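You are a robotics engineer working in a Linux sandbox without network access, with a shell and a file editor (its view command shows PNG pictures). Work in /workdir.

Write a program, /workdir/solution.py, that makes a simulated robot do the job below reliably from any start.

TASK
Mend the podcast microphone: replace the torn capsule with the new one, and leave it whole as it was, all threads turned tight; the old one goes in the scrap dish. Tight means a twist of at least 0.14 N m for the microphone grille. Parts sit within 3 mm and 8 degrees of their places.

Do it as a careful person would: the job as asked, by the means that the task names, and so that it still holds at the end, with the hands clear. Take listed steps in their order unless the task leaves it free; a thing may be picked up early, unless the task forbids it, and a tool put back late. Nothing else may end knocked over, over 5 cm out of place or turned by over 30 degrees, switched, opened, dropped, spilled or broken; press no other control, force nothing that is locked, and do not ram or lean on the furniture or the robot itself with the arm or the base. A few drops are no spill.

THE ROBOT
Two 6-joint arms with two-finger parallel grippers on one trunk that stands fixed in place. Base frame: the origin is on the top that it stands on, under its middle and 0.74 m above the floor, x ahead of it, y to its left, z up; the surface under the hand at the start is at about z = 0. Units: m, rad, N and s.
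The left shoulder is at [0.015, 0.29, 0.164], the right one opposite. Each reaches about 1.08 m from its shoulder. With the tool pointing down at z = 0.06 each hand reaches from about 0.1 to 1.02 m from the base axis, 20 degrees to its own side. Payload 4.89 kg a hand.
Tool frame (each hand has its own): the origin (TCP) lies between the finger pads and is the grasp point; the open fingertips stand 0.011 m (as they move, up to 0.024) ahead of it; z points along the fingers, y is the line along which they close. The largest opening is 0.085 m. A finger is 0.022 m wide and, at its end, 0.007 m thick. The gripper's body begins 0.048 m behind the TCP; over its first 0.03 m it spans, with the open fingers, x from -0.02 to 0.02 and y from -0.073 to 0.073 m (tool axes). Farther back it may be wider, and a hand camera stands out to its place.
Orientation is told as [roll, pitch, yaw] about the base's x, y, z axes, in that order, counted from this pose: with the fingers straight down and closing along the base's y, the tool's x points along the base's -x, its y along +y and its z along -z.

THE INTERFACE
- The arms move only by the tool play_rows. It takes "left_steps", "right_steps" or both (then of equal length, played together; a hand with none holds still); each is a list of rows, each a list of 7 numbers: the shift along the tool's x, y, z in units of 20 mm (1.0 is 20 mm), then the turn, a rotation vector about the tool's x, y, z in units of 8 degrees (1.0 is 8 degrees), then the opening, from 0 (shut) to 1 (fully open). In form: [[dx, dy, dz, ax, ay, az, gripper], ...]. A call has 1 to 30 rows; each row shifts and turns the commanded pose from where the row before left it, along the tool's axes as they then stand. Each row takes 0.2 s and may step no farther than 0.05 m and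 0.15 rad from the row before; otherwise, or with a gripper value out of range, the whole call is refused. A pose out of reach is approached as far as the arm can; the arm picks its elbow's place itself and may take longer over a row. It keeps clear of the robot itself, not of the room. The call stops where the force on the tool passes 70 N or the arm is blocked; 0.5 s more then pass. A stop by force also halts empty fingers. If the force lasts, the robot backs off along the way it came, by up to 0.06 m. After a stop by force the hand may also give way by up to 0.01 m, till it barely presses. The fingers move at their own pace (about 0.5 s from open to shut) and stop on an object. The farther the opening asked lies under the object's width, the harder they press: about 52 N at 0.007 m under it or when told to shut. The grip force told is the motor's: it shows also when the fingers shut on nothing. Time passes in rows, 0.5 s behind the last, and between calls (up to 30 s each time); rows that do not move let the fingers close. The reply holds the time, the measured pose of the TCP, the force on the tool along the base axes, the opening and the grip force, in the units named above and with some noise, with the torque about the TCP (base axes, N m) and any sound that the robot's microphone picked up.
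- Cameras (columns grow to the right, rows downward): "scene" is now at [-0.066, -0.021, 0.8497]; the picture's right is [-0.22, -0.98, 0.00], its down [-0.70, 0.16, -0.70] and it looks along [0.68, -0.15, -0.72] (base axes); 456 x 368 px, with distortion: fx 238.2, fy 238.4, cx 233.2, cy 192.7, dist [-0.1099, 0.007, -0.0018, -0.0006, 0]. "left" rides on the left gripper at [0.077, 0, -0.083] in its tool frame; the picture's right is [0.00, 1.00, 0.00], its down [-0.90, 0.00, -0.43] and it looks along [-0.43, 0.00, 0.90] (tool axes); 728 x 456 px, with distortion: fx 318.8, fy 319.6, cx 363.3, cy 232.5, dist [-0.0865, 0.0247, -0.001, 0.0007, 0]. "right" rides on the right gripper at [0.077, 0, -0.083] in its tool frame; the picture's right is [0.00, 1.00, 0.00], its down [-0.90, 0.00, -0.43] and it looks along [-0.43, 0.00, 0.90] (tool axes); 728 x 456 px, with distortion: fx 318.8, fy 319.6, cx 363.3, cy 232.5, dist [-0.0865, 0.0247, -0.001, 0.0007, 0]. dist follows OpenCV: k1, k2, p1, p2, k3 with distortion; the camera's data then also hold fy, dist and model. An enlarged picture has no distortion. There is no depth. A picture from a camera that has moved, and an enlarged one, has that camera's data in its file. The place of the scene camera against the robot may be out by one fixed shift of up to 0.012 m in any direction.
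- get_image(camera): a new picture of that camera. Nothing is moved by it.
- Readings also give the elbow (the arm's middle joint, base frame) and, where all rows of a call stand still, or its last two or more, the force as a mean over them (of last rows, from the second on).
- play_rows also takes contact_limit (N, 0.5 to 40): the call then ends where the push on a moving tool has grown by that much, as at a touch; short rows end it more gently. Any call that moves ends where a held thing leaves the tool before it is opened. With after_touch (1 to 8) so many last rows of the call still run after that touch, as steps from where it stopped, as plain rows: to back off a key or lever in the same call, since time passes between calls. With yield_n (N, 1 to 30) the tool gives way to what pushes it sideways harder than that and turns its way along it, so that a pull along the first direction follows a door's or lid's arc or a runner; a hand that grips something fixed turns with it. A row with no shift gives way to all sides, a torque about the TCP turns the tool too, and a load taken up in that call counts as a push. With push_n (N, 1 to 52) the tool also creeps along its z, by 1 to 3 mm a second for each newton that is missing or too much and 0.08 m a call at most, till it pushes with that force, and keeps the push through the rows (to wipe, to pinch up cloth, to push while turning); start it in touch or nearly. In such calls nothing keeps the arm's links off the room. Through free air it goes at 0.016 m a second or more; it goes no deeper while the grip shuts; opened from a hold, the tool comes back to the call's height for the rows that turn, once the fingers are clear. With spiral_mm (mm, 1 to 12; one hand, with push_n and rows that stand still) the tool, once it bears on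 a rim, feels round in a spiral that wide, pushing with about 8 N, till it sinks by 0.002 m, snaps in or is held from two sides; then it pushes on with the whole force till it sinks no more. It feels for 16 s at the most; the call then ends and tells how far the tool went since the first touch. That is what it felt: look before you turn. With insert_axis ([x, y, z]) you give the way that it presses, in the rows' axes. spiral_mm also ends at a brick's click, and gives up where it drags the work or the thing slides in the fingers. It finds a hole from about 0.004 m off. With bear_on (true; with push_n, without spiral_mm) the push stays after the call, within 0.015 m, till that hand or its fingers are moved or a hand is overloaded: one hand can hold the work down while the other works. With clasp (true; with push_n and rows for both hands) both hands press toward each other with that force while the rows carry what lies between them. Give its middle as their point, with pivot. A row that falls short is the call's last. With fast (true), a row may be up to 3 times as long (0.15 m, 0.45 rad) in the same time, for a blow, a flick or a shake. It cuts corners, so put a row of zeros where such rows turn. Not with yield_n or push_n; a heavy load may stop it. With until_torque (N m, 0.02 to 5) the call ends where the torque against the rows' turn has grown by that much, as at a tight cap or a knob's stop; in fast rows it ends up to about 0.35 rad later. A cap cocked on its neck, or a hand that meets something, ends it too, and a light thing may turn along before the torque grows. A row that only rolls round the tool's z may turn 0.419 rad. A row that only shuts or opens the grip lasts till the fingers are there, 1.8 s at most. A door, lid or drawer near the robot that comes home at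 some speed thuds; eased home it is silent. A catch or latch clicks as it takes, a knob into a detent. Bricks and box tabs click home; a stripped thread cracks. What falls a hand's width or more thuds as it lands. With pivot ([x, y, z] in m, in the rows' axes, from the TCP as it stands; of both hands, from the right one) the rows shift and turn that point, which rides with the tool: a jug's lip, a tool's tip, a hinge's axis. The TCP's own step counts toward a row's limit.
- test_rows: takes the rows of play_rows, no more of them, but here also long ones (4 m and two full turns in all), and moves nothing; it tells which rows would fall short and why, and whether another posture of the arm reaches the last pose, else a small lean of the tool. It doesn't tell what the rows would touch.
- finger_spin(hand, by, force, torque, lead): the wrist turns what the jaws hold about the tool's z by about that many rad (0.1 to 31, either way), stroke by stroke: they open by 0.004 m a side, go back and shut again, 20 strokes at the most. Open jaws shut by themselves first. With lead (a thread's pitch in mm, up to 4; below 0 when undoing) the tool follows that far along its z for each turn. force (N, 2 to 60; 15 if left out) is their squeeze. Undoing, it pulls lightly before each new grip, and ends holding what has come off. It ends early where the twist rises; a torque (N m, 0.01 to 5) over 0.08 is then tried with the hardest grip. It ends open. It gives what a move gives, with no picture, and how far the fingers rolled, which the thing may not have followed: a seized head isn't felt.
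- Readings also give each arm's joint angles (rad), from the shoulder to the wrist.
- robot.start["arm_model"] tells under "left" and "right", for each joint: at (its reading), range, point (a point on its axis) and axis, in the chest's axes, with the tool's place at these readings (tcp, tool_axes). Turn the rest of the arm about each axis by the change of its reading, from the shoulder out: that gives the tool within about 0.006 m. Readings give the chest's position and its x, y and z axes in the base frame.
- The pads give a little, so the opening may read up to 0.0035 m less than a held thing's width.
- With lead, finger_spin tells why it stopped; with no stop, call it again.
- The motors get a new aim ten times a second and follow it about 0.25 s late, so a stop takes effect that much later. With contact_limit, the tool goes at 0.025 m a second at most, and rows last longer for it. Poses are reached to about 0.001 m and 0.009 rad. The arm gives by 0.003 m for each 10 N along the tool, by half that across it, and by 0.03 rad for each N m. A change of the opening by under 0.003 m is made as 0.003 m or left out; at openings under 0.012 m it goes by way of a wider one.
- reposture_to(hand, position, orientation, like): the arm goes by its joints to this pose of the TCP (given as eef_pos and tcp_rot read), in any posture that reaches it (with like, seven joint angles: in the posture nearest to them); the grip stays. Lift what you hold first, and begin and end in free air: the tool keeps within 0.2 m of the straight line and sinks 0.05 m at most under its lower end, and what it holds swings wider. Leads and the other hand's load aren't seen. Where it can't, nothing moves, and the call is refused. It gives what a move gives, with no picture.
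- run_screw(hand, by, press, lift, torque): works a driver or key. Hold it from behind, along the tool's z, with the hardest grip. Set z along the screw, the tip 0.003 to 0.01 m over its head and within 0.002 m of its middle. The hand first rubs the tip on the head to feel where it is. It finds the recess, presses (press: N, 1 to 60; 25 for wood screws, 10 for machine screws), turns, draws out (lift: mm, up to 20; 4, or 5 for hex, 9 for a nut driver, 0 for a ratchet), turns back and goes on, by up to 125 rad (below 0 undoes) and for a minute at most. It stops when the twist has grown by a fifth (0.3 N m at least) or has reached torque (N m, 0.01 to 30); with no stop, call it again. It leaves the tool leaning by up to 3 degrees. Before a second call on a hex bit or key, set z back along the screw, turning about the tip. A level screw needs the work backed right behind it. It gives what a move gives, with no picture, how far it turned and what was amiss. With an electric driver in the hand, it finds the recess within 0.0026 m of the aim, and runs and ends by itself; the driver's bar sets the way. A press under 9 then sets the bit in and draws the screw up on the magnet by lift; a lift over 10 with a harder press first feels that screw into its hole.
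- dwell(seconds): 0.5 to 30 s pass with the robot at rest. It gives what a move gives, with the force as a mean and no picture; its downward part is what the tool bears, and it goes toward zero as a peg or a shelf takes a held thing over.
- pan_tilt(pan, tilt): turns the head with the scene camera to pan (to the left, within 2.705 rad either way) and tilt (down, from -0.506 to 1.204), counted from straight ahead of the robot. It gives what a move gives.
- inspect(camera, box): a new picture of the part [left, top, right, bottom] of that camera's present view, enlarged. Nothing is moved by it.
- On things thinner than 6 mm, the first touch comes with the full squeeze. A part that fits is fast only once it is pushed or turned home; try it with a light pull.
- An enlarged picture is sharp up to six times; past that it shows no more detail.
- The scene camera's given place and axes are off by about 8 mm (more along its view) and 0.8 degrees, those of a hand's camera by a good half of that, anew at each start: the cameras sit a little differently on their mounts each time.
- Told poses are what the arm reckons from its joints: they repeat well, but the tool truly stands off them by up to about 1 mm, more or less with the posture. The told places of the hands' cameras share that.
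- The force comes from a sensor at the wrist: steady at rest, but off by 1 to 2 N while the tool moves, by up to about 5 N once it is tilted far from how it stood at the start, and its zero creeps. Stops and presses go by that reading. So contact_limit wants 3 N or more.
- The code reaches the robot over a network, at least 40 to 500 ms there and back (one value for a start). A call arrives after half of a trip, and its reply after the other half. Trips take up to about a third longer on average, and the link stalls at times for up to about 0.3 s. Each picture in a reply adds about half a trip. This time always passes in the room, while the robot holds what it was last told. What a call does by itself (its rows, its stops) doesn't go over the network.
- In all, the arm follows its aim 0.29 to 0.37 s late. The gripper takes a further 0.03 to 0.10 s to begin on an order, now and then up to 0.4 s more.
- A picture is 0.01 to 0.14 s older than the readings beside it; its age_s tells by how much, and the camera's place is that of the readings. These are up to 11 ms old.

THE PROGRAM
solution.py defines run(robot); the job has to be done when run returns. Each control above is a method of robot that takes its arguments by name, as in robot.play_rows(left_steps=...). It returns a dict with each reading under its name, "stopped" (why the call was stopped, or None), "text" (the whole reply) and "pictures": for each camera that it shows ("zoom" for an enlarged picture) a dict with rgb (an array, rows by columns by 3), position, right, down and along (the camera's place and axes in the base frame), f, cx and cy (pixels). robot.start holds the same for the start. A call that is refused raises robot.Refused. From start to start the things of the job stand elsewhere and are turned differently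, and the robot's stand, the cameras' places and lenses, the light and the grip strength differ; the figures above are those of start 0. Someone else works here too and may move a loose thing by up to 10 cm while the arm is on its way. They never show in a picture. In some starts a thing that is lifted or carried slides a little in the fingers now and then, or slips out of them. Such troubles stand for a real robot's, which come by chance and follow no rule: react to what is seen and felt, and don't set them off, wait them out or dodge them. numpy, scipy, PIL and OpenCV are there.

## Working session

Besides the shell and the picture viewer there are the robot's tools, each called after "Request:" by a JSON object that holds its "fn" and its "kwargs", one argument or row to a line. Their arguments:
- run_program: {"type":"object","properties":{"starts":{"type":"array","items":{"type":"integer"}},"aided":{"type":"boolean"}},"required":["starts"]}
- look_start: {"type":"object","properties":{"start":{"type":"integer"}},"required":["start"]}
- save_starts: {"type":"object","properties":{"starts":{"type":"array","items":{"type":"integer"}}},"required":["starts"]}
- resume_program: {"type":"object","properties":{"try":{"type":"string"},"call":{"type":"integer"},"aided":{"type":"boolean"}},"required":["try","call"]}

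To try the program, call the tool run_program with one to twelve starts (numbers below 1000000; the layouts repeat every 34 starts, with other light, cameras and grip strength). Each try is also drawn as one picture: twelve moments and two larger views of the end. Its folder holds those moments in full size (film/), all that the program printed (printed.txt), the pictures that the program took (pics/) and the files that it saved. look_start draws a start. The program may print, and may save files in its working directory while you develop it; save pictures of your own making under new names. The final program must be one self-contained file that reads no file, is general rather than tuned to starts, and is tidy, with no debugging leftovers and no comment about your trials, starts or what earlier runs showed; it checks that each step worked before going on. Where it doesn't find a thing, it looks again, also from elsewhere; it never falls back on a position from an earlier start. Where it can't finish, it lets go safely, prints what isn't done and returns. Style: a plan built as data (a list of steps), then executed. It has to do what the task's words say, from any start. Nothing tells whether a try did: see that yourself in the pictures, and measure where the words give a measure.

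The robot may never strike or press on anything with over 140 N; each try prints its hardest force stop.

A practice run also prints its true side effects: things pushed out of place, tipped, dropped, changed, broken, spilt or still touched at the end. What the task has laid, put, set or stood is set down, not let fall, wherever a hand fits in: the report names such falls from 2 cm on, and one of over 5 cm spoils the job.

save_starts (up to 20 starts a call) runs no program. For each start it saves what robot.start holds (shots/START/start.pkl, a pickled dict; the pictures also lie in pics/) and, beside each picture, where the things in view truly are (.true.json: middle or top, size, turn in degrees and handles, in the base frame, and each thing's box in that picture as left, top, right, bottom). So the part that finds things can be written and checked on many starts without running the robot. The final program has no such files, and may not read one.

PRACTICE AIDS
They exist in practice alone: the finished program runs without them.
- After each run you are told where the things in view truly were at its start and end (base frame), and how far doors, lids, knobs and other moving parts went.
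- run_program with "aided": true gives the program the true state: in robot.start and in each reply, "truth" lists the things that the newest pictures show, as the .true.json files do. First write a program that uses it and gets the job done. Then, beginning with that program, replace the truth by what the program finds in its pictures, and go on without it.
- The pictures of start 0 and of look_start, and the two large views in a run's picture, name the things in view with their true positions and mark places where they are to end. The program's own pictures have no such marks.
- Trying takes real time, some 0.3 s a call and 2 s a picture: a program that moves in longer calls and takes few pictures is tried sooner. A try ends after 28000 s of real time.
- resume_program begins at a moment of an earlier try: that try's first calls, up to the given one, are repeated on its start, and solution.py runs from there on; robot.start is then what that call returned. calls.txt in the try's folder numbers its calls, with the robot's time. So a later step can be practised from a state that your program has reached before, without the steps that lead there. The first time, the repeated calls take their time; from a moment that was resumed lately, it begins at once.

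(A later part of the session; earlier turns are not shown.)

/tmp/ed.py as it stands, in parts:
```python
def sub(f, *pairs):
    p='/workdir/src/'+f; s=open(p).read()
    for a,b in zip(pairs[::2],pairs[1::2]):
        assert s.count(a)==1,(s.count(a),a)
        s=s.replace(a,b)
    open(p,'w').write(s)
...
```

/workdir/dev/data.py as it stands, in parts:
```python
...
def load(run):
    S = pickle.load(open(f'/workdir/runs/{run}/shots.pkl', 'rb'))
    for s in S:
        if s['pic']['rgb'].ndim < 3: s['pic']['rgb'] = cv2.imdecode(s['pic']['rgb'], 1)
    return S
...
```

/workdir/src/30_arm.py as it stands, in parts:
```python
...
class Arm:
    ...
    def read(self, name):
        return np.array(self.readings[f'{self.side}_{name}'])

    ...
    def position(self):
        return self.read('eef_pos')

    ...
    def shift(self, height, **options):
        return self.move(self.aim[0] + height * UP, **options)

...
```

```bash
cd /workdir; cat src/20_things.py src/30_arm.py
```

```text
# ---------------------------------------------------------------- the things of the job

MAT = 0.010            # height of the mat that everything stands on
HOLDER_SEAT = 0.013    # of the new capsule's foot over its holder's
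DISH_FLOOR = 0.014
PITCH = 0.001          # of the grille's thread

# Where a thing is
ASTRAY = 'not known'
DOWN = 'on the mat'
HELD = 'in the fingers'
TAKEN = 'in the fingers, but not fit to be put on'
ON = 'somehow on the microphone'
FITTED = 'home on the microphone'
SCRAPPED = 'in the dish'

MAT_SHAPE = [Block((-165, -378, 0), (165, 378, 0))]
MIC_SHAPE = [
    Lathe((65, 0, 1), (65, 9.1, 1), (64, 11.5, 0), (11, 11.6, 0), (10.6, 23.8, 0), (16.3, 29.2, 1), (23.7, 42.6, 1),
          (23.7, 103, 1), (23.7, 109.8, 1), (20, 110, 1), (20, 118, 1), (16, 118.2, 1), (16, 127, 0), (14.8, 128, 0)),
    Block((-2.7, -6.2, 128), (2.7, 6.2, 128)),
]
CAPSULE_SHAPE = [
    Raised(Lathe((12.3, -6, 1), (14.3, -4, 0), (14.3, 4, 0), (12.3, 6, 1)), 28.5 * MM, spin(90 * DEG * LEFT)),
    Block((-5.7, -9.7, 8.8), (5.7, 9.7, 15.3)),
    Block((-2.3, -5.7, 0.6), (2.3, 5.7, 8.8)),
]
SCREEN_SHAPE = [Lathe((18.9, 0, 1), (18.9, 4.7, 1), (18.9, 46.9, 0), (17, 50, 1))]
GRILLE_SHAPE = [Lathe((23.7, 0, 1), (23.7, 14.3, 1), (23.7, 60, 0), (21, 66, 1))]
FOAM_SHAPE = [Lathe((28.6, 0, 1), (30, 4, 0), (30, 52, 0), (29.4, 55.2, 0), (27.3, 59.4, 0), (22.3, 63.2, 0),
                    (18.4, 64, 0))]
DISH_SHAPE = [Block((-39.5, -54.5, 2), (39.5, 54.5, 22))]
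HOLDER_SHAPE = [Block((-16, -20, 0), (16, 20, 22))]

# seat: of its foot over the microphone's; hold: of the grasped point over its foot; ahead: of that point before
# the TCP; opening and squeeze: of the fingers; lean: of the hand that fits it; bay: to the left, where it is parked
CAPSULE = dict(shape=CAPSULE_SHAPE, radius=0.0145, height=0.043, plain=0.38, seat=0.119, hold=0.0285, ahead=0.011,
               opening=0.044, squeeze=0.0, keyed=True)
PARTS = {
    'torn capsule': CAPSULE,
    'new capsule': dict(CAPSULE, lean=30 * DEG),
    'pop screen': dict(shape=SCREEN_SHAPE, radius=0.019, height=0.050, seat=0.118, hold=0.038,
                       opening=0.056, squeeze=0.034, bay=0.105),
    'grille': dict(shape=GRILLE_SHAPE, radius=0.024, height=0.066, seat=0.110, hold=0.044,
                   opening=0.062, squeeze=0.042, bay=0.0),
    'foam': dict(shape=FOAM_SHAPE, radius=0.030, height=0.064, seat=0.122, hold=0.031,
                 opening=0.076, squeeze=0.0563, bay=-0.105),
}


class Thing(Body):
    """A body of the scene. It counts as seen where its outline agrees with a picture better than plain."""

    def __init__(self, name, shape, radius, height, plain=0.5, turns=STRAIGHT):
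        super().__init__(shape, (*WORKPLACE, MAT), radius=radius, height=height)
        self.name, self.plain, self.turns, self.state = name, plain, turns, ASTRAY

    @property
    def top(self):
        return self.position[2] + self.height

    def stances(self):
        """The ways to rest on the mat, each as the height of the middle, the axes and the turns to try."""
        return [(MAT + self.height / 2, spin(heading(self.axes) * UP), self.turns)]


class Part(Thing):
    """Something that goes on the microphone, with the way to hold it."""

    def __init__(self, name, seat, hold, opening, squeeze, ahead=0.0, lean=0.0, bay=0.0, keyed=False, **looks):
        super().__init__(name, **looks)
        self.seat, self.hold, self.ahead, self.bay = seat, hold, ahead, bay
        self.opening, self.squeeze, self.lean, self.keyed = opening, squeeze, lean, keyed
        self.rest = None

    def stances(self):
        lying = MAT + (0.006 if self.keyed else self.radius), spin(90 * DEG * LEFT), turns_about(UP, range(0, 360, 15))
        return [lying] if self.keyed else [(MAT + self.height / 2, np.eye(3), STRAIGHT), lying]

    def grasp_point(self, axes):
        """Where the TCP of a tool with these axes has to be."""
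        return self.position + self.hold * self.axes[:, 2] - self.ahead * axes[:, 2]


class Microphone(Thing):
    """The microphone with the parts that are known to sit on it."""

    def __init__(self, stack):
        super().__init__('microphone', MIC_SHAPE, radius=0.065, height=0.128)
        self.dress(stack)

    def dress(self, stack):
        self.stack = stack
        self.solids = MIC_SHAPE + [Raised(solid, part.seat) for part in stack for solid in part.solids]
        self.height = max([0.128] + [part.seat + part.height for part in stack])

    def strip(self, part):
        """From now on the part is a body of its own."""
        if part in self.stack:
            self.dress([each for each in self.stack if each is not part])
            part.position, part.axes = self.seat_of(part), self.axes

    def seat_of(self, part):
        return self.position + part.seat * UP

    def at(self, x=0.0, y=0.0, z=0.0):
        """The point so far ahead and to the left of the axis, at height z."""
        return self.position * FLAT + (x, y, z)


# ---------------------------------------------------------------- moving

FULL_OPENING = 0.085
ROW_SHIFT, ROW_TURN = 0.020, 8 * DEG      # the units of a row
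GIVE = 0.6 * MM                           # of the arm, for each newton on the tool
PALM = Block((-22, -75, -150), (22, 75, -40))
CAMERA = Block((55, -30, -110), (100, 30, -65))


def fingers(width):
    inner = width / 2 / MM - 1
    return [Block((-12, y, -50), (12, y + 18, 22)) for y in (inner, -inner - 18)] + \
           [Block((-16, y, -50), (16, y + 34, -12)) for y in (inner + 6, -inner - 40)]


class Arm:
    """One arm, moved by poses in the base frame, with its gripper and camera."""

    def __init__(self, robot, side, readings):
        self.robot, self.side, self.readings = robot, side, readings
        self.aim = self.position, self.axes
        self.opening = min(self.width, FULL_OPENING)
        self.load = self.load_pose = None
        self.zero_push = self.zero_twist = 0.0
        self.mount = Body()
        self.lens = robot.start['pictures'][side]
        self.lens_place = (self.lens['position'] - self.position) @ self.axes
        self.lens_axes = np.array([self.lens[name] for name in ('right', 'down', 'along')]) @ self.axes

    def read(self, name):
        return np.array(self.readings[f'{self.side}_{name}'])

    @property
    def position(self):
        return self.read('eef_pos')

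    @property
    def axes(self):
        return Rotation.from_euler('xyz', self.read('tcp_rot')).as_matrix() @ pointing()

    @property
    def width(self):
        return float(self.read('gripper_width'))

    @property
    def push(self):
        """The upward force on the tool, after a call that ended at rest."""
        name = 'mean force' if f'{self.side}_mean force' in self.readings else 'contact_force'
        return self.read(name)[2] - self.zero_push

    @property
    def twist(self):
        return self.read('torque')[2] - self.zero_twist

    def gripping(self):
        """Whether the fingers press on something. A light grip may take a second or third reading to show."""
        for _ in range(2):
            if self.read('gripper_force') <= 0.4:
                self.play([], rest=1)
        return self.read('gripper_force') > 0.4 and self.width > 0.008

    def wrist(self, axes):
        """How far the wrist is rolled from the middle of its range when the tool has these axes."""
        return wrapped(heading(axes) - self.read('joint angles')[0])

    def gripper(self):
        """Fingers and palm, as far as they hide things."""
        return Body([PALM, *fingers(self.width)], self.position, self.axes)

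    def picture(self, point=None, radius=None):
        """An undistorted picture of a ball round the point, or of all that the camera sees."""
        size = np.array(self.lens['rgb'].shape[1::-1])
        box = [0, 0, *size]
        if point is not None:
            x, y, depth = self.lens_axes @ ((point - self.position) @ self.axes - self.lens_place)
            ray = np.array([x, y]) / max(depth, 0.03)
            middle = self.lens['f'] * ray / (1 - self.lens['dist'][0] * ray @ ray) + (self.lens['cx'], self.lens['cy'])
            half = size / 2 * min(2 * self.lens['f'] * radius / max(depth, 0.03) / size[1], 1)
            middle = np.clip(middle, half, size - half)
            box = [*(middle - half), *(middle + half)]
        return self.robot.inspect(camera=self.side, box=[int(edge) for edge in box])['pictures']['zoom']

    def play(self, poses, rest=0, **options):
        """Run through the poses and rest for some rows. Returns why the arm stopped early, if it did."""
        poses = [*poses] + [poses[-1] if poses else self.aim] * rest
        for first in range(0, len(poses), 30):
            chain = [self.aim] + poses[first:first + 30]
            rows = [np.r_[(b - a) @ a_axes / ROW_SHIFT, Rotation.from_matrix(a_axes.T @ b_axes).as_rotvec() / ROW_TURN,
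                          self.opening / FULL_OPENING].round(6).tolist()
                    for (a, a_axes), (b, b_axes) in zip(chain, chain[1:])]
            reply = self.robot.play_rows(**{f'{self.side}_steps': rows}, **options)
            self.readings.update(reply)
            self.aim = (self.position, self.axes) if reply['stopped'] else chain[-1]
            if self.load:
                self.load.position = self.position + self.axes @ self.load_pose[0]
                self.load.axes = self.axes @ self.load_pose[1]
            if reply['stopped']:
                return reply['stopped']
        return None

    def line(self, position, axes, step):
        """Poses on the straight way to this one, along which the wrist stays in its range."""
        start, start_axes = self.aim
        turn = self.wrist(axes) - self.wrist(start_axes)
        lean = Rotation.from_matrix(spin(-turn * UP) @ axes @ start_axes.T).as_rotvec()
        rows = max(np.linalg.norm(position - start) / step, (abs(turn) + np.linalg.norm(lean)) / 0.145, 1)
        return [(start + share * (position - start), spin(share * turn * UP) @ spin(share * lean) @ start_axes)
                for share in np.linspace(0, 1, int(np.ceil(rows - 1e-6)) + 1)[1:]]

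    def move(self, position=None, axes=None, step=0.04, rest=0, **options):
        """Go straight to a pose. Returns why the arm stopped short of it, if it did."""
        position = self.aim[0] if position is None else position
        axes = self.aim[1] if axes is None else axes
        for _ in range(4):
            stop = self.play(self.line(position, axes, step), rest, **options)
            if self.load and not self.gripping():
                raise Setback(f'the {self.load.name} has left the fingers')
            if not stop or 'left the tool' not in stop:
                break
        return stop

    def shift(self, height, **options):
        return self.move(self.aim[0] + height * UP, **options)

    def go(self, position=None, axes=None, **options):
        """Move through free air."""
        if self.move(position, axes, **options):
            raise Setback(f'the {self.side} hand met something on its way')

    def settle(self, position, axes=None, **options):
        """Go to a pose, come to rest and take out what the readings show to be missing."""
        axes = self.aim[1] if axes is None else axes
        self.go(position, axes, rest=1, **options)
        missing = np.linalg.norm(self.position - position)
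        if missing > 0.02:
            self.aim = self.position, self.axes
            raise Setback(f'the {self.side} hand cannot reach its place')
        if missing > 0.5 * MM or Rotation.from_matrix(self.axes @ axes.T).magnitude() > 0.006:
            self.aim = self.position, self.axes
            self.go(position, axes, rest=1)

    def roll(self, angle, pitch=0.0, step=0.4, **options):
        """Roll the downward hand to the left, and follow a thread of this pitch."""
        position, axes = self.aim
        angles = np.linspace(0, angle, int(abs(angle) / step) + 2)[1:]
        return self.play([(position - each / (2 * np.pi) * pitch * axes[:, 2], axes @ spin(-each * UP))
                          for each in angles], **options)

    def roll_to(self, wrist, **options):
        return self.roll(wrist - self.wrist(self.aim[1]), **options)

    def tare(self):
        self.play([], rest=2)
        self.zero_push += self.push
        self.zero_twist += self.twist

    def strain(self, height):
        """Aim that much higher and tell the upward force on the tool."""
        self.shift(height, rest=2)
        return self.push

    def relax(self):
        """Take the strain off the tool."""
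        self.strain(GIVE * self.push)

    def finds_fast(self, pull):
        """Whether what the fingers grip withstands this pull. If not, it stays a little lifted."""
        height = self.position[2]
        for _ in range(12):
            if self.strain(1.2 * MM) < -pull:
                self.relax()
                return True
            if self.position[2] > height + 0.004:
                break
        return False

    def lower(self, foot, limit):
        """Lower the load till it touches or its foot is just under this height. Tells how far over it it stayed."""
        for _ in range(2):
            self.shift(foot - 0.004 - self.load.position[2], step=0.005, contact_limit=limit)
            if self.load.position[2] < foot + 0.005:
                break
        return self.load.position[2] - foot

    def wiggle(self, force):
        """Press the load down while twisting it a little to and fro."""
        twists = turns_about(UP, (0, 0, 2, 4, 2, 0, -2, -4, -2, 0))
        self.play([self.pose_for(self.load.position, spin(twist) @ self.load.axes) for twist in twists], rest=3,
                  push_n=force, insert_axis=(-UP @ self.axes).round(4).tolist())
        self.aim = self.position - GIVE * self.push * UP, self.axes

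    def grip(self, opening):
        self.opening = opening
        self.play([], rest=1)

    def take(self, part, state):
        """From now on the part rides with the tool as it stands."""
        self.load, part.state = part, state
        self.load_pose = (part.position - self.position) @ self.axes, self.axes.T @ part.axes

    def leave(self, state):
        """The load rides with the tool no longer."""
        self.load.state, self.load = state, None

    def pose_for(self, position, axes):
        """The tool's pose that gives its load this one."""
        tool = axes @ self.load_pose[1].T
        return position - tool @ self.load_pose[0], tool

    def righted(self):
        """The axes of the load when it is upright and the hand faces ahead."""
        axes = upright(self.load.axes)
        return spin(-heading(axes @ self.load_pose[1].T) * UP) @ axes
```

```bash
cd /workdir; cat src/40_bench.py
```

```text
# ---------------------------------------------------------------- keeping track of things

ON_A_LEVEL = (5 * MM, 5 * MM, 0, 0, 0, 0.1)                       # spreads of shift and turn in a fit
SLIDING = (5 * MM, 5 * MM, 0, 0, 0, 0)
TURNING = (2 * MM, 2 * MM, 0, 0, 0, 0.5)
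UNCALIBRATED = (4 * MM, 4 * MM, 4 * MM, 0.008, 0.008, 0.008)
DRIFTING = (1 * MM, 1 * MM, 0, 0, 0, 0)
SLIDE = 0.04                                                      # room for a load to slide in the fingers
LOOKOUT = 0.34                                                    # height from which the mat is searched
WATCHING = pointing(-90 * DEG, 55 * DEG)                          # gives the helper's camera a level view


class Bench:
    """The two arms, and what they know about the things."""

    def __init__(self, robot):
        readings = dict(robot.start)
        self.hand, self.helper = Arm(robot, 'right', readings), Arm(robot, 'left', readings)
        self.things = {name: Part(name, **data) for name, data in PARTS.items()}
        self.mic = Microphone([self.things[name] for name in ('torn capsule', 'pop screen', 'grille', 'foam')])
        for part in self.mic.stack:
            part.state = ON
        self.dish = Thing('dish', DISH_SHAPE, radius=0.068, height=0.022, turns=turns_about(UP, range(0, 180, 15)))
        self.holder = Thing('holder', HOLDER_SHAPE, radius=0.025, height=0.022, plain=0.33)
        self.things.update({thing.name: thing for thing in (self.mic, self.dish, self.holder)})
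        self.mat = None
        self.steadying = False

    def standing(self, but=None):
        return [thing for thing in self.things.values() if thing.state == DOWN and thing is not but]

    def view(self, arm, point=None, radius=None):
        solid = [thing for thing in self.things.values()
                 if thing.state != ASTRAY and thing is not self.dish and thing not in self.mic.stack]
        return View(arm.picture(point, radius), arm.mount, [self.hand.gripper(), self.helper.gripper(), *solid])

    # room

    def trace_mat(self, view):
        mat = Body(MAT_SHAPE, self.mic.position)
        search([view], mat, (0.15, 0.3, 0))
        fit([view], [mat], {mat: ON_A_LEVEL})
        if view.agreement(mat)[0] < 0.5:
            raise Setback('the mat is not to be seen')
        self.mat = mat

    def room(self, points, but):
        """How far these places on the mat are from its border and from the things on it."""
        gaps = [apart(points, thing.middle) - thing.radius for thing in self.standing(but)]
        if self.mat:
            gaps += list((MAT_SHAPE[0].high - abs((points - self.mat.position) @ self.mat.axes)).T[:2])
        return np.min([np.ones(len(points)), *gaps], axis=0)

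    def free_spot(self, part):
        spots = self.mic.position + grid((0.25, 0.25, 0), 0.01)[0]
        cramped = np.maximum(part.radius + 0.04 - self.room(spots, part), 0)
        return spots[np.argmin(apart(spots, self.mic.at(-0.14, part.bay)) + 10 * cramped)]

    def clearance(self, position, axes, opening, but):
        """How close a hand in this pose comes to the things on the mat, counted up to 15 mm."""
        hull = np.vstack([block.edges(None, 0.01)[0] for block in (PALM, CAMERA, *fingers(opening))])
        points = position + hull @ axes.T
        return min([0.015] + [np.maximum(apart(points, thing.middle) - thing.radius, points[:, 2] - thing.top).min()
                              for thing in self.standing(but)])

    # ways

    def safe_height(self):
        """The lowest height at which the hand and its load pass over the microphone."""
        hang = self.hand.position[2] - self.hand.load.position[2] if self.hand.load else 0.01
        return max([thing.top for thing in self.things.values() if thing.state in (ON, DOWN)], default=0.2) + hang + SLIDE

    def travel(self, position, axes):
        """Take the hand up, across and down to a pose."""
        hand = self.hand
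        if apart(position, hand.aim[0]) > 0.02:
            height = max(self.safe_height(), position[2])
            if hand.aim[0][2] < height - 0.005:
                hand.go(hand.aim[0] * FLAT + height * UP, step=0.03)
            if position[2] < height - 0.005:
                hand.go(position * FLAT + height * UP, axes, step=0.03)
        hand.settle(position, axes, step=0.03)

    def hover(self, point, axes):
        self.travel(point * FLAT + self.safe_height() * UP, axes)

    def watch(self):
        """The helper looks at the top of the microphone from the left."""
        place = self.mic.at(0, 0.25, 0.165) - WATCHING @ self.helper.lens_place
        if np.linalg.norm(place - self.helper.aim[0]) > 0.012:
            self.helper.opening = FULL_OPENING
            self.helper.go(place, WATCHING, rest=1)

    def stand_by(self):
        place = self.mic.at(0.05, 0.40, 0.36)
        if np.linalg.norm(place - self.helper.aim[0]) > 0.05:
            self.helper.go(place, pointing(-90 * DEG))

    def make_way(self, point):
        if point[1] > self.mic.position[1] + 0.03:
            self.stand_by()

    def steady(self):
        """The helper grips the microphone's body and presses it down."""
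        helper, body = self.helper, self.mic.at(z=0.08)
        axes = max((pointing(yaw * DEG, 55 * DEG) for yaw in (-80, -65, -95, -50, -110, -125)),
                   key=lambda axes: self.clearance(body, axes, 0.07, self.mic))
        place = body - 0.005 * axes[:, 2] * FLAT
        self.watch()
        helper.opening = 0.07
        helper.go(place - 0.07 * axes[:, 2], axes)
        self.steadying = True
        helper.go(place, step=0.005, contact_limit=10)
        helper.grip(0.0)
        if abs(helper.width - 0.047) > 0.005:
            raise Setback('the helper has missed the microphone')
        helper.shift(-0.002)

    def let_go(self):
        if self.steadying:
            helper, self.steadying = self.helper, False
            helper.grip(0.075)
            helper.go(helper.aim[0] - 0.07 * helper.aim[1][:, 2])
            self.watch()

    # looking

    def confirm(self, view, thing, span=0.012, turns=STRAIGHT):
        """Whether the thing shows close to its last place. If so, its pose is brought up to date."""
        before = thing.position, thing.axes
        search([view], thing, span * FLAT, turns)
        fit([view], [thing], {thing: ON_A_LEVEL})
        if view.agreement(thing)[0] > thing.plain:
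            return True
        thing.position, thing.axes = before
        return False

    def discover(self, view, thing, spans):
        """Whether the thing shows clearly, standing or lying, within the spans round its last place."""
        before, middle, found = (thing.position, thing.axes), thing.middle, []
        for height, axes, turns in thing.stances():
            thing.place(middle * FLAT + height * UP, axes)
            search([view], thing, spans, turns, allowed=lambda points: self.room(points, thing) > 0.005)
            fit([view], [thing], {thing: ON_A_LEVEL})
            found.append((view.agreement(thing)[0] * view.faces(thing), thing.position, thing.axes))
        score, *pose = max(found, key=lambda each: each[0])
        thing.position, thing.axes = pose if score > thing.plain + 0.1 else before
        return score > thing.plain + 0.1

    @staticmethod
    def bearing(view, thing, key):
        """Take the thing's turn from its key, the solids that are not round."""
        view.screens = [each for each in view.screens if each is not thing]
        body = Body(key, thing.position, thing.axes, height=2 * thing.height)
        search([view], body, 0.002 * FLAT, turns_about(UP, range(-60, 61, 4)), SHARP)
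        fit([view], [body], {body: TURNING}, NEAR[2:])
        thing.axes = body.axes

    def review(self):
        """Follow the larger loose things that should be in sight but have been moved."""
        view = self.view(self.hand)
        for thing in self.standing(self.holder):
            if thing.radius > 0.015 and view.faces(thing) and not self.confirm(view, thing):
                self.discover(view, thing, 0.12 * FLAT)

    def find(self, thing):
        """Search the whole mat, from one lookout after the other. Returns the view that shows the thing."""
        self.stand_by()
        for x, y in ((-0.08, 0), (-0.08, -0.12), (-0.08, 0.12), (-0.02, 0)):
            self.travel(self.mic.at(x, y, LOOKOUT), pointing())
            view = self.view(self.hand)
            if (thing.state == DOWN and self.confirm(view, thing)) or self.discover(view, thing, (0.3, 0.45, 0)):
                thing.state = DOWN
                return view
        raise Setback(f'the {thing.name} is not to be seen')

    def sight_mic(self, axes):
        """Hover over the microphone and measure its place and its turn afresh."""
        mic = self.mic
        for _ in range(4):
            place = mic.position
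            self.hover(place, axes)
            view = self.view(self.hand, mic.at(z=0.115), 0.075)
            if not self.confirm(view, mic):
                self.find(mic)
            elif apart(place, mic.position) < 0.005:
                break
        else:
            raise Setback('the microphone does not stay in its place')
        if all(part.keyed for part in mic.stack):
            self.bearing(self.view(self.hand, mic.at(z=mic.top - 0.012), 0.04), mic, mic.solids[1:])

    def measure(self, part, slack):
        """Both cameras measure a part on or over the microphone, within slack of its height. Tells how well it shows."""
        mic, before = self.mic, (part.position, part.axes)
        point = (part.position + mic.at(z=mic.top)) / 2 + 0.01 * UP
        own, side = (self.view(arm, point, part.radius + 0.03 + slack) for arm in (self.hand, self.helper))
        fit([own], [mic], {mic: SLIDING})
        if own.agreement(mic)[0] < mic.plain:
            raise Setback('the microphone is not in its place')
        fit([side], [mic], {side.mount: DRIFTING})
        search([own, side], part, (0.006, 0.002, slack))
        fit([own], [part], {part: (0, 3 * MM, 3 * MM, 3 * DEG * part.keyed, 0, 0)}, NEAR[1:])
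        search([side], part, (0.008, 0, 0.002), turns_about(LEFT, range(-24, 25, 3)), SHARP, toll=0.4)
        score = (own.agreement(part)[0] + side.agreement(part)[0]) / 2
        if score < 0.3:
            part.position, part.axes = before
        if self.hand.load is part:
            self.hand.take(part, part.state)
        return score

    def calibrate(self):
        """The microphone, seen from above and from three sides, shows how the cameras sit on their mounts."""
        hand, mic = self.hand, self.mic
        place, views, places = mic.position, [], []
        hand.mount, self.helper.mount = Body(), Body()
        for height, yaw in ((0.33, 0), (0.25, -120), (0.25, 120), (0.25, 0)):
            hand.settle(mic.at(z=height), hand.aim[1])
            hand.roll(yaw * DEG - heading(hand.aim[1]), rest=1)
            views.append(self.view(hand, mic.at(z=0.12), 0.08))
            search(views[-1:], mic, 0.025 * FLAT)
            places.append(mic.position)
            mic.position = place
        mic.position = np.mean(places[1:], axis=0)
        hand.mount.position = views[-1].axes @ (places[-1] - mic.position)
        fit(views, [mic], {mic: SLIDING, hand.mount: UNCALIBRATED}, FAR)
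        self.watch()
        views.append(self.view(self.helper, mic.at(z=0.11), 0.105))
        place = mic.position
        search(views[-1:], mic, (0.02, 0, 0.02))
        self.helper.mount.position, mic.position = views[-1].axes @ (mic.position - place), place
        fit(views[-1:], [mic], {self.helper.mount: UNCALIBRATED})
        if min(view.agreement(mic)[0] for view in views) < mic.plain:
            raise Setback('the views of the microphone do not agree')
```

```bash
cd /workdir; cat src/45_skills.py src/50_plan.py; cat dev/rec.py dev/build.sh
```

```text
# ---------------------------------------------------------------- the skills

SWING = 2.7            # how far the wrist rolls either way in screwing
TIPPING = pointing(115 * DEG, -30 * DEG)      # of the hand at the dish, with the arm well off the table
CARRYING = 0.046       # opening at which the empty foam is firmly held
TIGHT = 0.26           # N m, well over what the grille needs


def survey(bench, mic):
    view = bench.find(mic)
    try:
        bench.calibrate()
        bench.trace_mat(view)
    except Setback:
        mic.state = ASTRAY
        raise


def find_spare(bench, capsule):
    holder = bench.holder
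    holder.solids = HOLDER_SHAPE + [Raised(solid, HOLDER_SEAT) for solid in capsule.solids]
    bench.find(holder)
    holder.solids = HOLDER_SHAPE
    capsule.position, capsule.axes, capsule.state = holder.position + HOLDER_SEAT * UP, holder.axes, DOWN


def seek(bench, part):
    """Look for a part: on the microphone or in the dish if it was last there, else where it was taken from, then anywhere."""
    hand, mic, dish = bench.hand, bench.mic, bench.dish
    if apart(part.position, mic.position) < 0.04:
        part.position, part.axes, part.state = mic.seat_of(part) + 0.025 * UP, mic.axes, ON
        hand.opening = FULL_OPENING
        bench.hover(mic.position, pointing())
        bench.watch()
        if bench.measure(part, 0.03) > part.plain:
            return
    if part.name == 'torn capsule' and apart(part.position, dish.position) < dish.radius:
        floor = dish.position * FLAT + DISH_FLOOR * UP
        bench.travel(floor + 0.11 * UP, TIPPING)
        view = bench.view(hand, floor, 0.06)
        _, lying, turns = part.stances()[0]
        part.place(floor + 0.006 * UP, lying)
        if bench.confirm(view, part, 0.035, turns):
            part.state = SCRAPPED
            return
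    if part.rest:
        (part.position, part.axes), part.state, part.rest = part.rest, DOWN, None
    else:
        part.state = ASTRAY
        bench.find(part)


def grasp(bench, part, axes, squeeze):
    """Go down over the part and close the fingers on it."""
    hand = bench.hand
    hand.opening = part.opening
    hand.go(part.grasp_point(axes), axes, step=0.005, contact_limit=8)
    bench.mic.strip(part)
    hand.grip(squeeze)
    if not hand.gripping() or abs(hand.width - 2 * part.radius) > 0.008:
        raise Setback(f'the fingers have missed the {part.name}')


def reach_for(bench, part, axes):
    """Hover over a part on the microphone, with the part's pose known."""
    bench.hand.opening = part.opening
    if part in bench.mic.stack:
        bench.sight_mic(axes)
        part.position, part.axes = bench.mic.seat_of(part), bench.mic.axes
    else:
        bench.hover(part.position, axes)


def lift_clear(bench, part, slack=0.01):
    """Raise a part that has come free, and see that it hangs over the microphone."""
    hand, mic = bench.hand, bench.mic
    hand.take(part, TAKEN)
    bench.let_go()
    hand.go(hand.aim[0] + (mic.top + 0.01 + slack - part.position[2]) * UP, step=0.012, rest=1)
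    bench.watch()
    bench.measure(part, slack)
    if part.position[2] < mic.top:
        raise Setback(f'the {part.name} is not clear of the microphone')


def pull_off(bench, foam):
    """Squeezed foam clings to the grille and slides in the fingers; it is off when the squeeze fades."""
    hand, axes = bench.hand, pointing(90 * DEG)
    reach_for(bench, foam, axes)
    bench.steady()
    grasp(bench, foam, axes, 0.053)
    for height in [0.021] * 2 + [0.01] * 6:
        hand.shift(height, step=0.0055)
        if hand.read('gripper_force') < 4:
            break
    hand.shift(0.01, step=0.0055)
    hand.grip(CARRYING)
    foam.position = hand.position - (foam.hold + SLIDE / 2) * UP
    lift_clear(bench, foam, SLIDE / 2 + 0.005)
    foam.position, foam.axes = hand.position * FLAT + foam.position[2] * UP, np.eye(3)
    hand.take(foam, TAKEN)


def unscrew(bench, grille):
    hand = bench.hand
    reach_for(bench, grille, pointing())
    hand.roll_to(-SWING)
    hand.tare()
    grasp(bench, grille, hand.aim[1], grille.squeeze)
    for stroke in range(9):
        if not hand.finds_fast(6):
            break
        if stroke:
            hand.grip(grille.opening)
            hand.roll_to(-SWING)
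            hand.grip(grille.squeeze)
        hand.roll_to(SWING, pitch=PITCH)
    else:
        raise Setback('the grille does not come off')
    grille.position = hand.position - grille.hold * UP
    lift_clear(bench, grille)
    hand.roll_to(hand.wrist(pointing()))


def lift_off(bench, screen):
    reach_for(bench, screen, pointing())
    grasp(bench, screen, pointing(), screen.squeeze)
    lift_clear(bench, screen)


def unplug(bench, capsule):
    hand = bench.hand
    reach_for(bench, capsule, pointing())
    bench.steady()
    reach_for(bench, capsule, pointing())
    hand.tare()
    grasp(bench, capsule, pointing(heading(capsule.axes)), capsule.squeeze)
    hand.take(capsule, HELD)
    for pull in range(16):
        if (hand.strain(0.004) > -3 and pull > 1) or hand.push < -60:
            break
    if hand.push < -3:
        hand.leave(ON)
        raise Setback(f'the {capsule.name} does not come out')
    hand.shift(0.015)
    bench.let_go()


def park(bench, part):
    """Stand the part on a free spot of the mat."""
    hand, spot = bench.hand, bench.free_spot(part)
    for _ in range(3):
        bench.make_way(spot)
        bench.hover(*hand.pose_for(spot, hand.righted()))
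        bench.review()
        before, spot = spot, bench.free_spot(part)
        if apart(before, spot) < 0.025:
            break
    bench.travel(*hand.pose_for(spot + 0.03 * UP, hand.righted()))
    if hand.lower(MAT, 3) > 0.009:
        raise Setback(f'something is in the way of the {part.name}')
    part.position = part.position * FLAT + MAT * UP
    hand.leave(DOWN)
    hand.grip(min(part.opening + 0.01, FULL_OPENING))
    hand.go(hand.aim[0] + 0.07 * UP, rest=1)
    if not bench.confirm(bench.view(hand, part.middle, part.height), part):
        raise Setback(f'the {part.name} does not stand where it was put')


def pick_up(bench, part):
    hand = bench.hand
    hand.opening = part.opening
    bench.make_way(part.position)
    axes = pointing(heading(part.axes) if part.keyed else 0, part.lean)
    bench.hover(part.grasp_point(axes) - 0.06 * axes[:, 2], axes)
    bench.review()
    if part.tilt > 30 * DEG:
        raise Setback(f'the {part.name} has fallen over')
    if not part.keyed:
        axes = max((pointing(yaw * DEG) for yaw in sorted(range(-90, 91, 15), key=abs)),
                   key=lambda axes: bench.clearance(part.grasp_point(axes), axes, part.opening, part))
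    bench.make_way(part.position)
    bench.travel(part.grasp_point(axes) - 0.06 * axes[:, 2], axes)
    view = bench.view(hand, part.middle - 0.005 * UP, part.height)
    if not bench.confirm(view, part):
        raise Setback(f'the {part.name} is not where it was')
    if part.keyed:
        bench.holder.position = part.position - HOLDER_SEAT * UP
        bench.bearing(view, bench.holder, HOLDER_SHAPE)
        part.axes = bench.holder.axes
        axes = pointing(heading(part.axes), part.lean)
    part.rest = part.position, part.axes
    grasp(bench, part, axes, part.squeeze)
    hand.take(part, HELD)
    hand.go(hand.aim[0] + 0.02 * UP, step=0.01)


def scrap(bench, capsule):
    """Lay the capsule in the dish. The hand leans, so that the capsule has not far to tip."""
    hand, dish, axes = bench.hand, bench.dish, TIPPING
    offset = axes @ ((capsule.middle - hand.position) @ hand.axes)
    for _ in range(4):
        place = dish.position
        bench.make_way(place)
        bench.hover(place - offset, axes)
        if not bench.confirm(bench.view(hand, place, 0.09), dish):
            bench.find(dish)
        elif apart(place, dish.position) < 0.01:
            break
    else:
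        raise Setback('the dish does not stay in its place')
    floor = dish.position * FLAT + DISH_FLOOR * UP
    bench.travel(floor + 0.05 * UP - offset, axes)
    for _ in range(2):
        hand.move(floor - offset, step=0.005, contact_limit=3)
        if capsule.middle[2] < DISH_FLOOR + 0.026:
            break
    else:
        raise Setback('something is in the way in the dish')
    hand.leave(ASTRAY)
    hand.grip(0.038)
    hand.go(hand.aim[0] - 0.02 * axes[:, 2] + 0.02 * UP)


def hold_over(bench, part, gap, aside=0.0):
    hand, mic = bench.hand, bench.mic
    hand.settle(*hand.pose_for(mic.at(z=mic.top + gap) + aside, mic.axes if part.keyed else hand.righted()), step=0.02)


def line_up(bench, part):
    """Bring the held part straight over the microphone's top."""
    hand, mic = bench.hand, bench.mic
    bench.sight_mic(hand.pose_for(part.position, hand.righted())[1])
    bench.watch()
    for gap in (SLIDE, 0.006, 0.006, 0.006):
        hold_over(bench, part, gap)
        if bench.measure(part, gap - 0.003) < part.plain:
            raise Setback(f'the {part.name} does not show as it should in the fingers')
        if gap < 0.01 and apart(part.position, mic.position) < 1.2 * MM and part.tilt < 4 * DEG:
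            return hold_over(bench, part, 0.004)
    raise Setback(f'the {part.name} does not line up')


def set_on(bench, part, leeway):
    """Lower the held part onto the microphone, to within the leeway of its seat."""
    line_up(bench, part)
    if bench.hand.lower(bench.mic.seat_of(part)[2], 4) > leeway:
        raise Setback(f'the {part.name} does not go on')


def off_seat(bench, part):
    """Let go of the part, and tell how far the cameras see it from its seat."""
    hand, mic = bench.hand, bench.mic
    hand.grip(part.opening)
    hand.go(hand.aim[0] - 0.02 * hand.aim[1][:, 2])
    hand.settle(mic.seat_of(part) + (part.height + 0.05) * UP, pointing())
    part.position, part.axes = mic.seat_of(part) + 0.01 * UP, mic.axes
    if bench.measure(part, 0.015) < part.plain or part.tilt > 5 * DEG:
        raise Setback(f'the {part.name} does not sit straight')
    return np.linalg.norm(part.position - mic.seat_of(part))


def sign_off(bench, part, miss):
    if miss > 0.002:
        raise Setback(f'the {part.name} sits {miss / MM:.1f} mm from its place')
    bench.mic.dress(bench.mic.stack + [part])
    part.state = FITTED


def plug_in(bench, capsule):
    """Feel the plug into its slot, press it till it snaps in, and try it with a light pull."""
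    hand, seat = bench.hand, bench.mic.seat_of(capsule)[2]
    line_up(bench, capsule)
    hand.tare()
    for way in (0, AHEAD, -AHEAD, LEFT, -LEFT):
        hold_over(bench, capsule, 0.003, 1.5 * MM * way)
        if hand.lower(seat, 5) > 0.005:
            hand.wiggle(10)
        if capsule.position[2] < seat + 0.005:
            break
        hand.shift(0.006)
    else:
        raise Setback('the plug does not find its slot')
    for _ in range(16):
        if hand.strain(-0.003) > 48 or 'snap' in str(hand.readings.get('heard')):
            break
    hand.relax()
    if not hand.finds_fast(3):
        raise Setback('the new capsule has not snapped in')
    hand.leave(ON)
    sign_off(bench, capsule, off_seat(bench, capsule))


def put_on(bench, screen):
    set_on(bench, screen, 0.005)
    bench.hand.leave(ON)
    sign_off(bench, screen, off_seat(bench, screen))


def screw_on(bench, grille):
    hand = bench.hand
    set_on(bench, grille, 0.008)
    hand.leave(ON)
    centre = bench.mic.seat_of(grille) + (grille.hold + 0.002) * UP

    def regrip():
        hand.grip(grille.opening)
        hand.roll_to(SWING)
        hand.settle(centre, pointing(heading(hand.aim[1])))
        hand.tare()
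        hand.grip(0.041)

    for _ in range(10):
        regrip()
        hand.shift(-0.005, step=0.002, contact_limit=4)
        if hand.roll_to(-SWING, pitch=PITCH, step=0.3, until_torque=0.1):
            regrip()
            if any(not hand.roll(-0.05, rest=2) and hand.twist > TIGHT for _ in range(20)):
                break
    else:
        raise Setback('the grille does not get tight')
    sign_off(bench, grille, off_seat(bench, grille))


def slide_on(bench, foam):
    """Foam goes on straight only from a light grip; once well on, it is let go and pushed home from the top."""
    hand, mic = bench.hand, bench.mic
    line_up(bench, foam)
    hand.leave(ON)
    hand.shift(-0.04, step=0.005, contact_limit=14)
    miss = off_seat(bench, foam)
    if miss > 0.002:
        hand.grip(0.022)
        hand.move(mic.at(z=mic.seat_of(foam)[2] + foam.height + 0.018), step=0.005, contact_limit=10)
        miss = off_seat(bench, foam)
    sign_off(bench, foam, miss)


def recover(bench, thing):
    """Get the hands free after a setback; what is still in the fingers stays there."""
    hand = bench.hand
    if hand.load and not hand.gripping():
        hand.grip(max(hand.opening - 0.004, 0))
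        if not hand.gripping():
            hand.leave(ASTRAY)
    if hand.load and hand.shift(0.02, step=0.003, contact_limit=8):
        hand.leave(ASTRAY)
    if hand.load and not hand.load.keyed:
        hand.load.state = TAKEN
        hand.grip(min(hand.opening, CARRYING))
    if not hand.load:
        hand.grip(min(max(hand.width + 0.014, hand.opening), FULL_OPENING))
        if isinstance(thing, Part) and thing not in bench.mic.stack:
            thing.state = ASTRAY
    hand.move(hand.aim[0] * FLAT + max(hand.aim[0][2], bench.safe_height(), 0.26) * UP, step=0.02)
    bench.let_go()


def withdraw(bench):
    """Set down what the hand still holds, and take both hands away."""
    hand = bench.hand
    if hand.load:
        with suppress(Setback):
            bench.hover(bench.free_spot(hand.load), pointing())
        hand.lower(MAT - 0.02, 3)
        hand.leave(DOWN)
        hand.grip(min(hand.width + 0.014, FULL_OPENING))
    hand.move(hand.aim[0] * FLAT + LOOKOUT * UP)
    bench.stand_by()


# ---------------------------------------------------------------- the plan

# A step brings a thing into its goal state; ways names the skill that goes on from each other state.
Step = namedtuple('Step', 'text thing goal ways')

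LOOSE = {ASTRAY: seek, DOWN: pick_up, TAKEN: park}

PLAN = [
    Step('find the microphone', 'microphone', DOWN, {ASTRAY: survey}),
    Step('find the scrap dish', 'dish', DOWN, {ASTRAY: Bench.find}),
    Step('find the new capsule', 'new capsule', DOWN, {ASTRAY: find_spare}),
    Step('take off the foam', 'foam', DOWN, {ON: pull_off, **LOOSE}),
    Step('take off the grille', 'grille', DOWN, {ON: unscrew, **LOOSE}),
    Step('take off the pop screen', 'pop screen', DOWN, {ON: lift_off, **LOOSE}),
    Step('scrap the torn capsule', 'torn capsule', SCRAPPED, {ON: unplug, HELD: scrap, **LOOSE}),
    Step('plug in the new capsule', 'new capsule', FITTED, {HELD: plug_in, ON: unplug, **LOOSE}),
    Step('put on the pop screen', 'pop screen', FITTED, {HELD: put_on, ON: lift_off, **LOOSE}),
    Step('screw on the grille', 'grille', FITTED, {HELD: screw_on, ON: unscrew, **LOOSE}),
    Step('put on the foam', 'foam', FITTED, {HELD: slide_on, ON: pull_off, **LOOSE}),
]
PATIENCE = 16          # skills tried in one step before the job is given up


def carry_out(bench, step, errors):
    """Tells whether the step's goal was reached."""
    thing = bench.things[step.thing]
    for _ in range(PATIENCE):
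        if thing.state == step.goal:
            break
        try:
            step.ways[thing.state](bench, thing)
        except errors as setback:
            print(f'Setback in the step "{step.text}": {setback}.')
            with suppress(*errors):
                recover(bench, thing)
    return thing.state == step.goal


def run(robot):
    bench, errors = Bench(robot), (Setback, robot.Refused)
    left_over = list(itertools.dropwhile(lambda step: carry_out(bench, step, errors), PLAN))
    with suppress(*errors):
        withdraw(bench)
    print('Not done: ' + '; '.join(step.text for step in left_over) + '.' if left_over else 'The microphone is mended.')


# ---- dev wrapper
import pickle, traceback
class Recorder:
    def __init__(s, robot): s.robot, s.start, s.Refused, s.calls = robot, robot.start, robot.Refused, []
    def __getattr__(s, name):
        def call(**k):
            try: r = getattr(s.robot, name)(**k)
            except s.Refused as e:
                s.calls.append((name, k, str(e))); raise
            q = dict(r); q['pictures'] = {c: {**p, 'rgb': cv2.imencode('.png', p['rgb'])[1]} for c, p in (r.get('pictures') or {}).items()}
            s.calls.append((name, k, q)); return r
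        return call
real_run = run
def run(robot):
    rec = Recorder(robot)
    try: real_run(rec)
    except Exception: print(traceback.format_exc()[-900:])
    finally: pickle.dump((robot.start, rec.calls), open('rec.pkl', 'wb'))
#!/bin/bash
# build.sh [extra dev files]: without arguments the final program
cd /workdir; cat src/*.py "$@" > solution.py; python3 -m py_compile solution.py && wc -l solution.py; rm -rf __pycache__
```

```bash
cd /workdir; cat dev/ed.py; python3 - <<'E'
exec(open('/workdir/dev/ed.py').read())
sub('src/30_arm.py', '''        for _ in range(2):
            self.shift(foot - 0.004 - self.load.position[2], step=0.005, contact_limit=limit)
            if self.load.position[2] < foot + 0.005:
                break
''', '''        for _ in range(4):
            height = self.load.position[2]
            self.shift(foot - 0.004 - height, step=0.005, contact_limit=limit)
            if not foot + 0.005 < self.load.position[2] < height - 0.001:
                break
''')
E
grep -n "def lower" -A9 src/30_arm.py; dev/build.sh; python3 dev/fake.py 2>&1 | tail -3
```

```text
def sub(f, *pairs):
    p='/workdir/src/'+f; s=open(p).read()
    for a,b in zip(pairs[::2],pairs[1::2]):
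        assert s.count(a)==1,(s.count(a),a)
        s=s.replace(a,b)
    open(p,'w').write(s)
def between(f,a,b,new):
    p='/workdir/src/'+f; s=open(p).read()
    assert s.count(a)==1,(s.count(a),a)
    i=s.index(a); j=s.index(b,i+len(a)) if b else len(s)
    open(p,'w').write(s[:i]+new+s[j:])
180:    def lower(self, foot, limit):
181-        """Lower the load till it touches or its foot is just under this height. Tells how far over it it stayed."""
182-        for _ in range(2):
183-            self.shift(foot - 0.004 - self.load.position[2], step=0.005, contact_limit=limit)
184-            if self.load.position[2] < foot + 0.005:
185-                break
186-        return self.load.position[2] - foot
187-
188-    def wiggle(self, force):
189-        """Press the load down while twisting it a little to and fro."""
1301 solution.py
Setback in the step "take off the foam": the helper has missed the microphone.
Not done: take off the foam; take off the grille; take off the pop screen; scrap the torn capsule; plug in the new capsule; put on the pop screen; screw on the grille; put on the foam.
36Traceback (most recent call last):
  File "<stdin>", line 2, in <module>
  File "<string>", line 2, in sub
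FileNotFoundError: [Errno 2] No such file or directory: '/workdir/src/src/30_arm.py'
```

```bash
cd /workdir; python3 - <<'E'
exec(open('/workdir/dev/ed.py').read())
sub('30_arm.py', '''        for _ in range(2):
            self.shift(foot - 0.004 - self.load.position[2], step=0.005, contact_limit=limit)
            if self.load.position[2] < foot + 0.005:
                break
''', '''        for _ in range(4):
            height = self.load.position[2]
            self.shift(foot - 0.004 - height, step=0.005, contact_limit=limit)
            if not foot + 0.005 < self.load.position[2] < height - 0.001:
                break
''')
E
grep -n "def lower" -A9 src/30_arm.py; dev/build.sh; python3 dev/fake.py 2>&1 | tail -3 | cut -c1-200
```

```text
180:    def lower(self, foot, limit):
181-        """Lower the load till it touches or its foot is just under this height. Tells how far over it it stayed."""
182-        for _ in range(4):
183-            height = self.load.position[2]
184-            self.shift(foot - 0.004 - height, step=0.005, contact_limit=limit)
185-            if not foot + 0.005 < self.load.position[2] < height - 0.001:
186-                break
187-        return self.load.position[2] - foot
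188-
189-    def wiggle(self, force):
1302 solution.py
Setback in the step "take off the foam": the helper has missed the microphone.
Not done: take off the foam; take off the grille; take off the pop screen; scrap the torn capsule; plug in the new capsule; put on the pop screen; screw on the grille; put on the foam.
36
```

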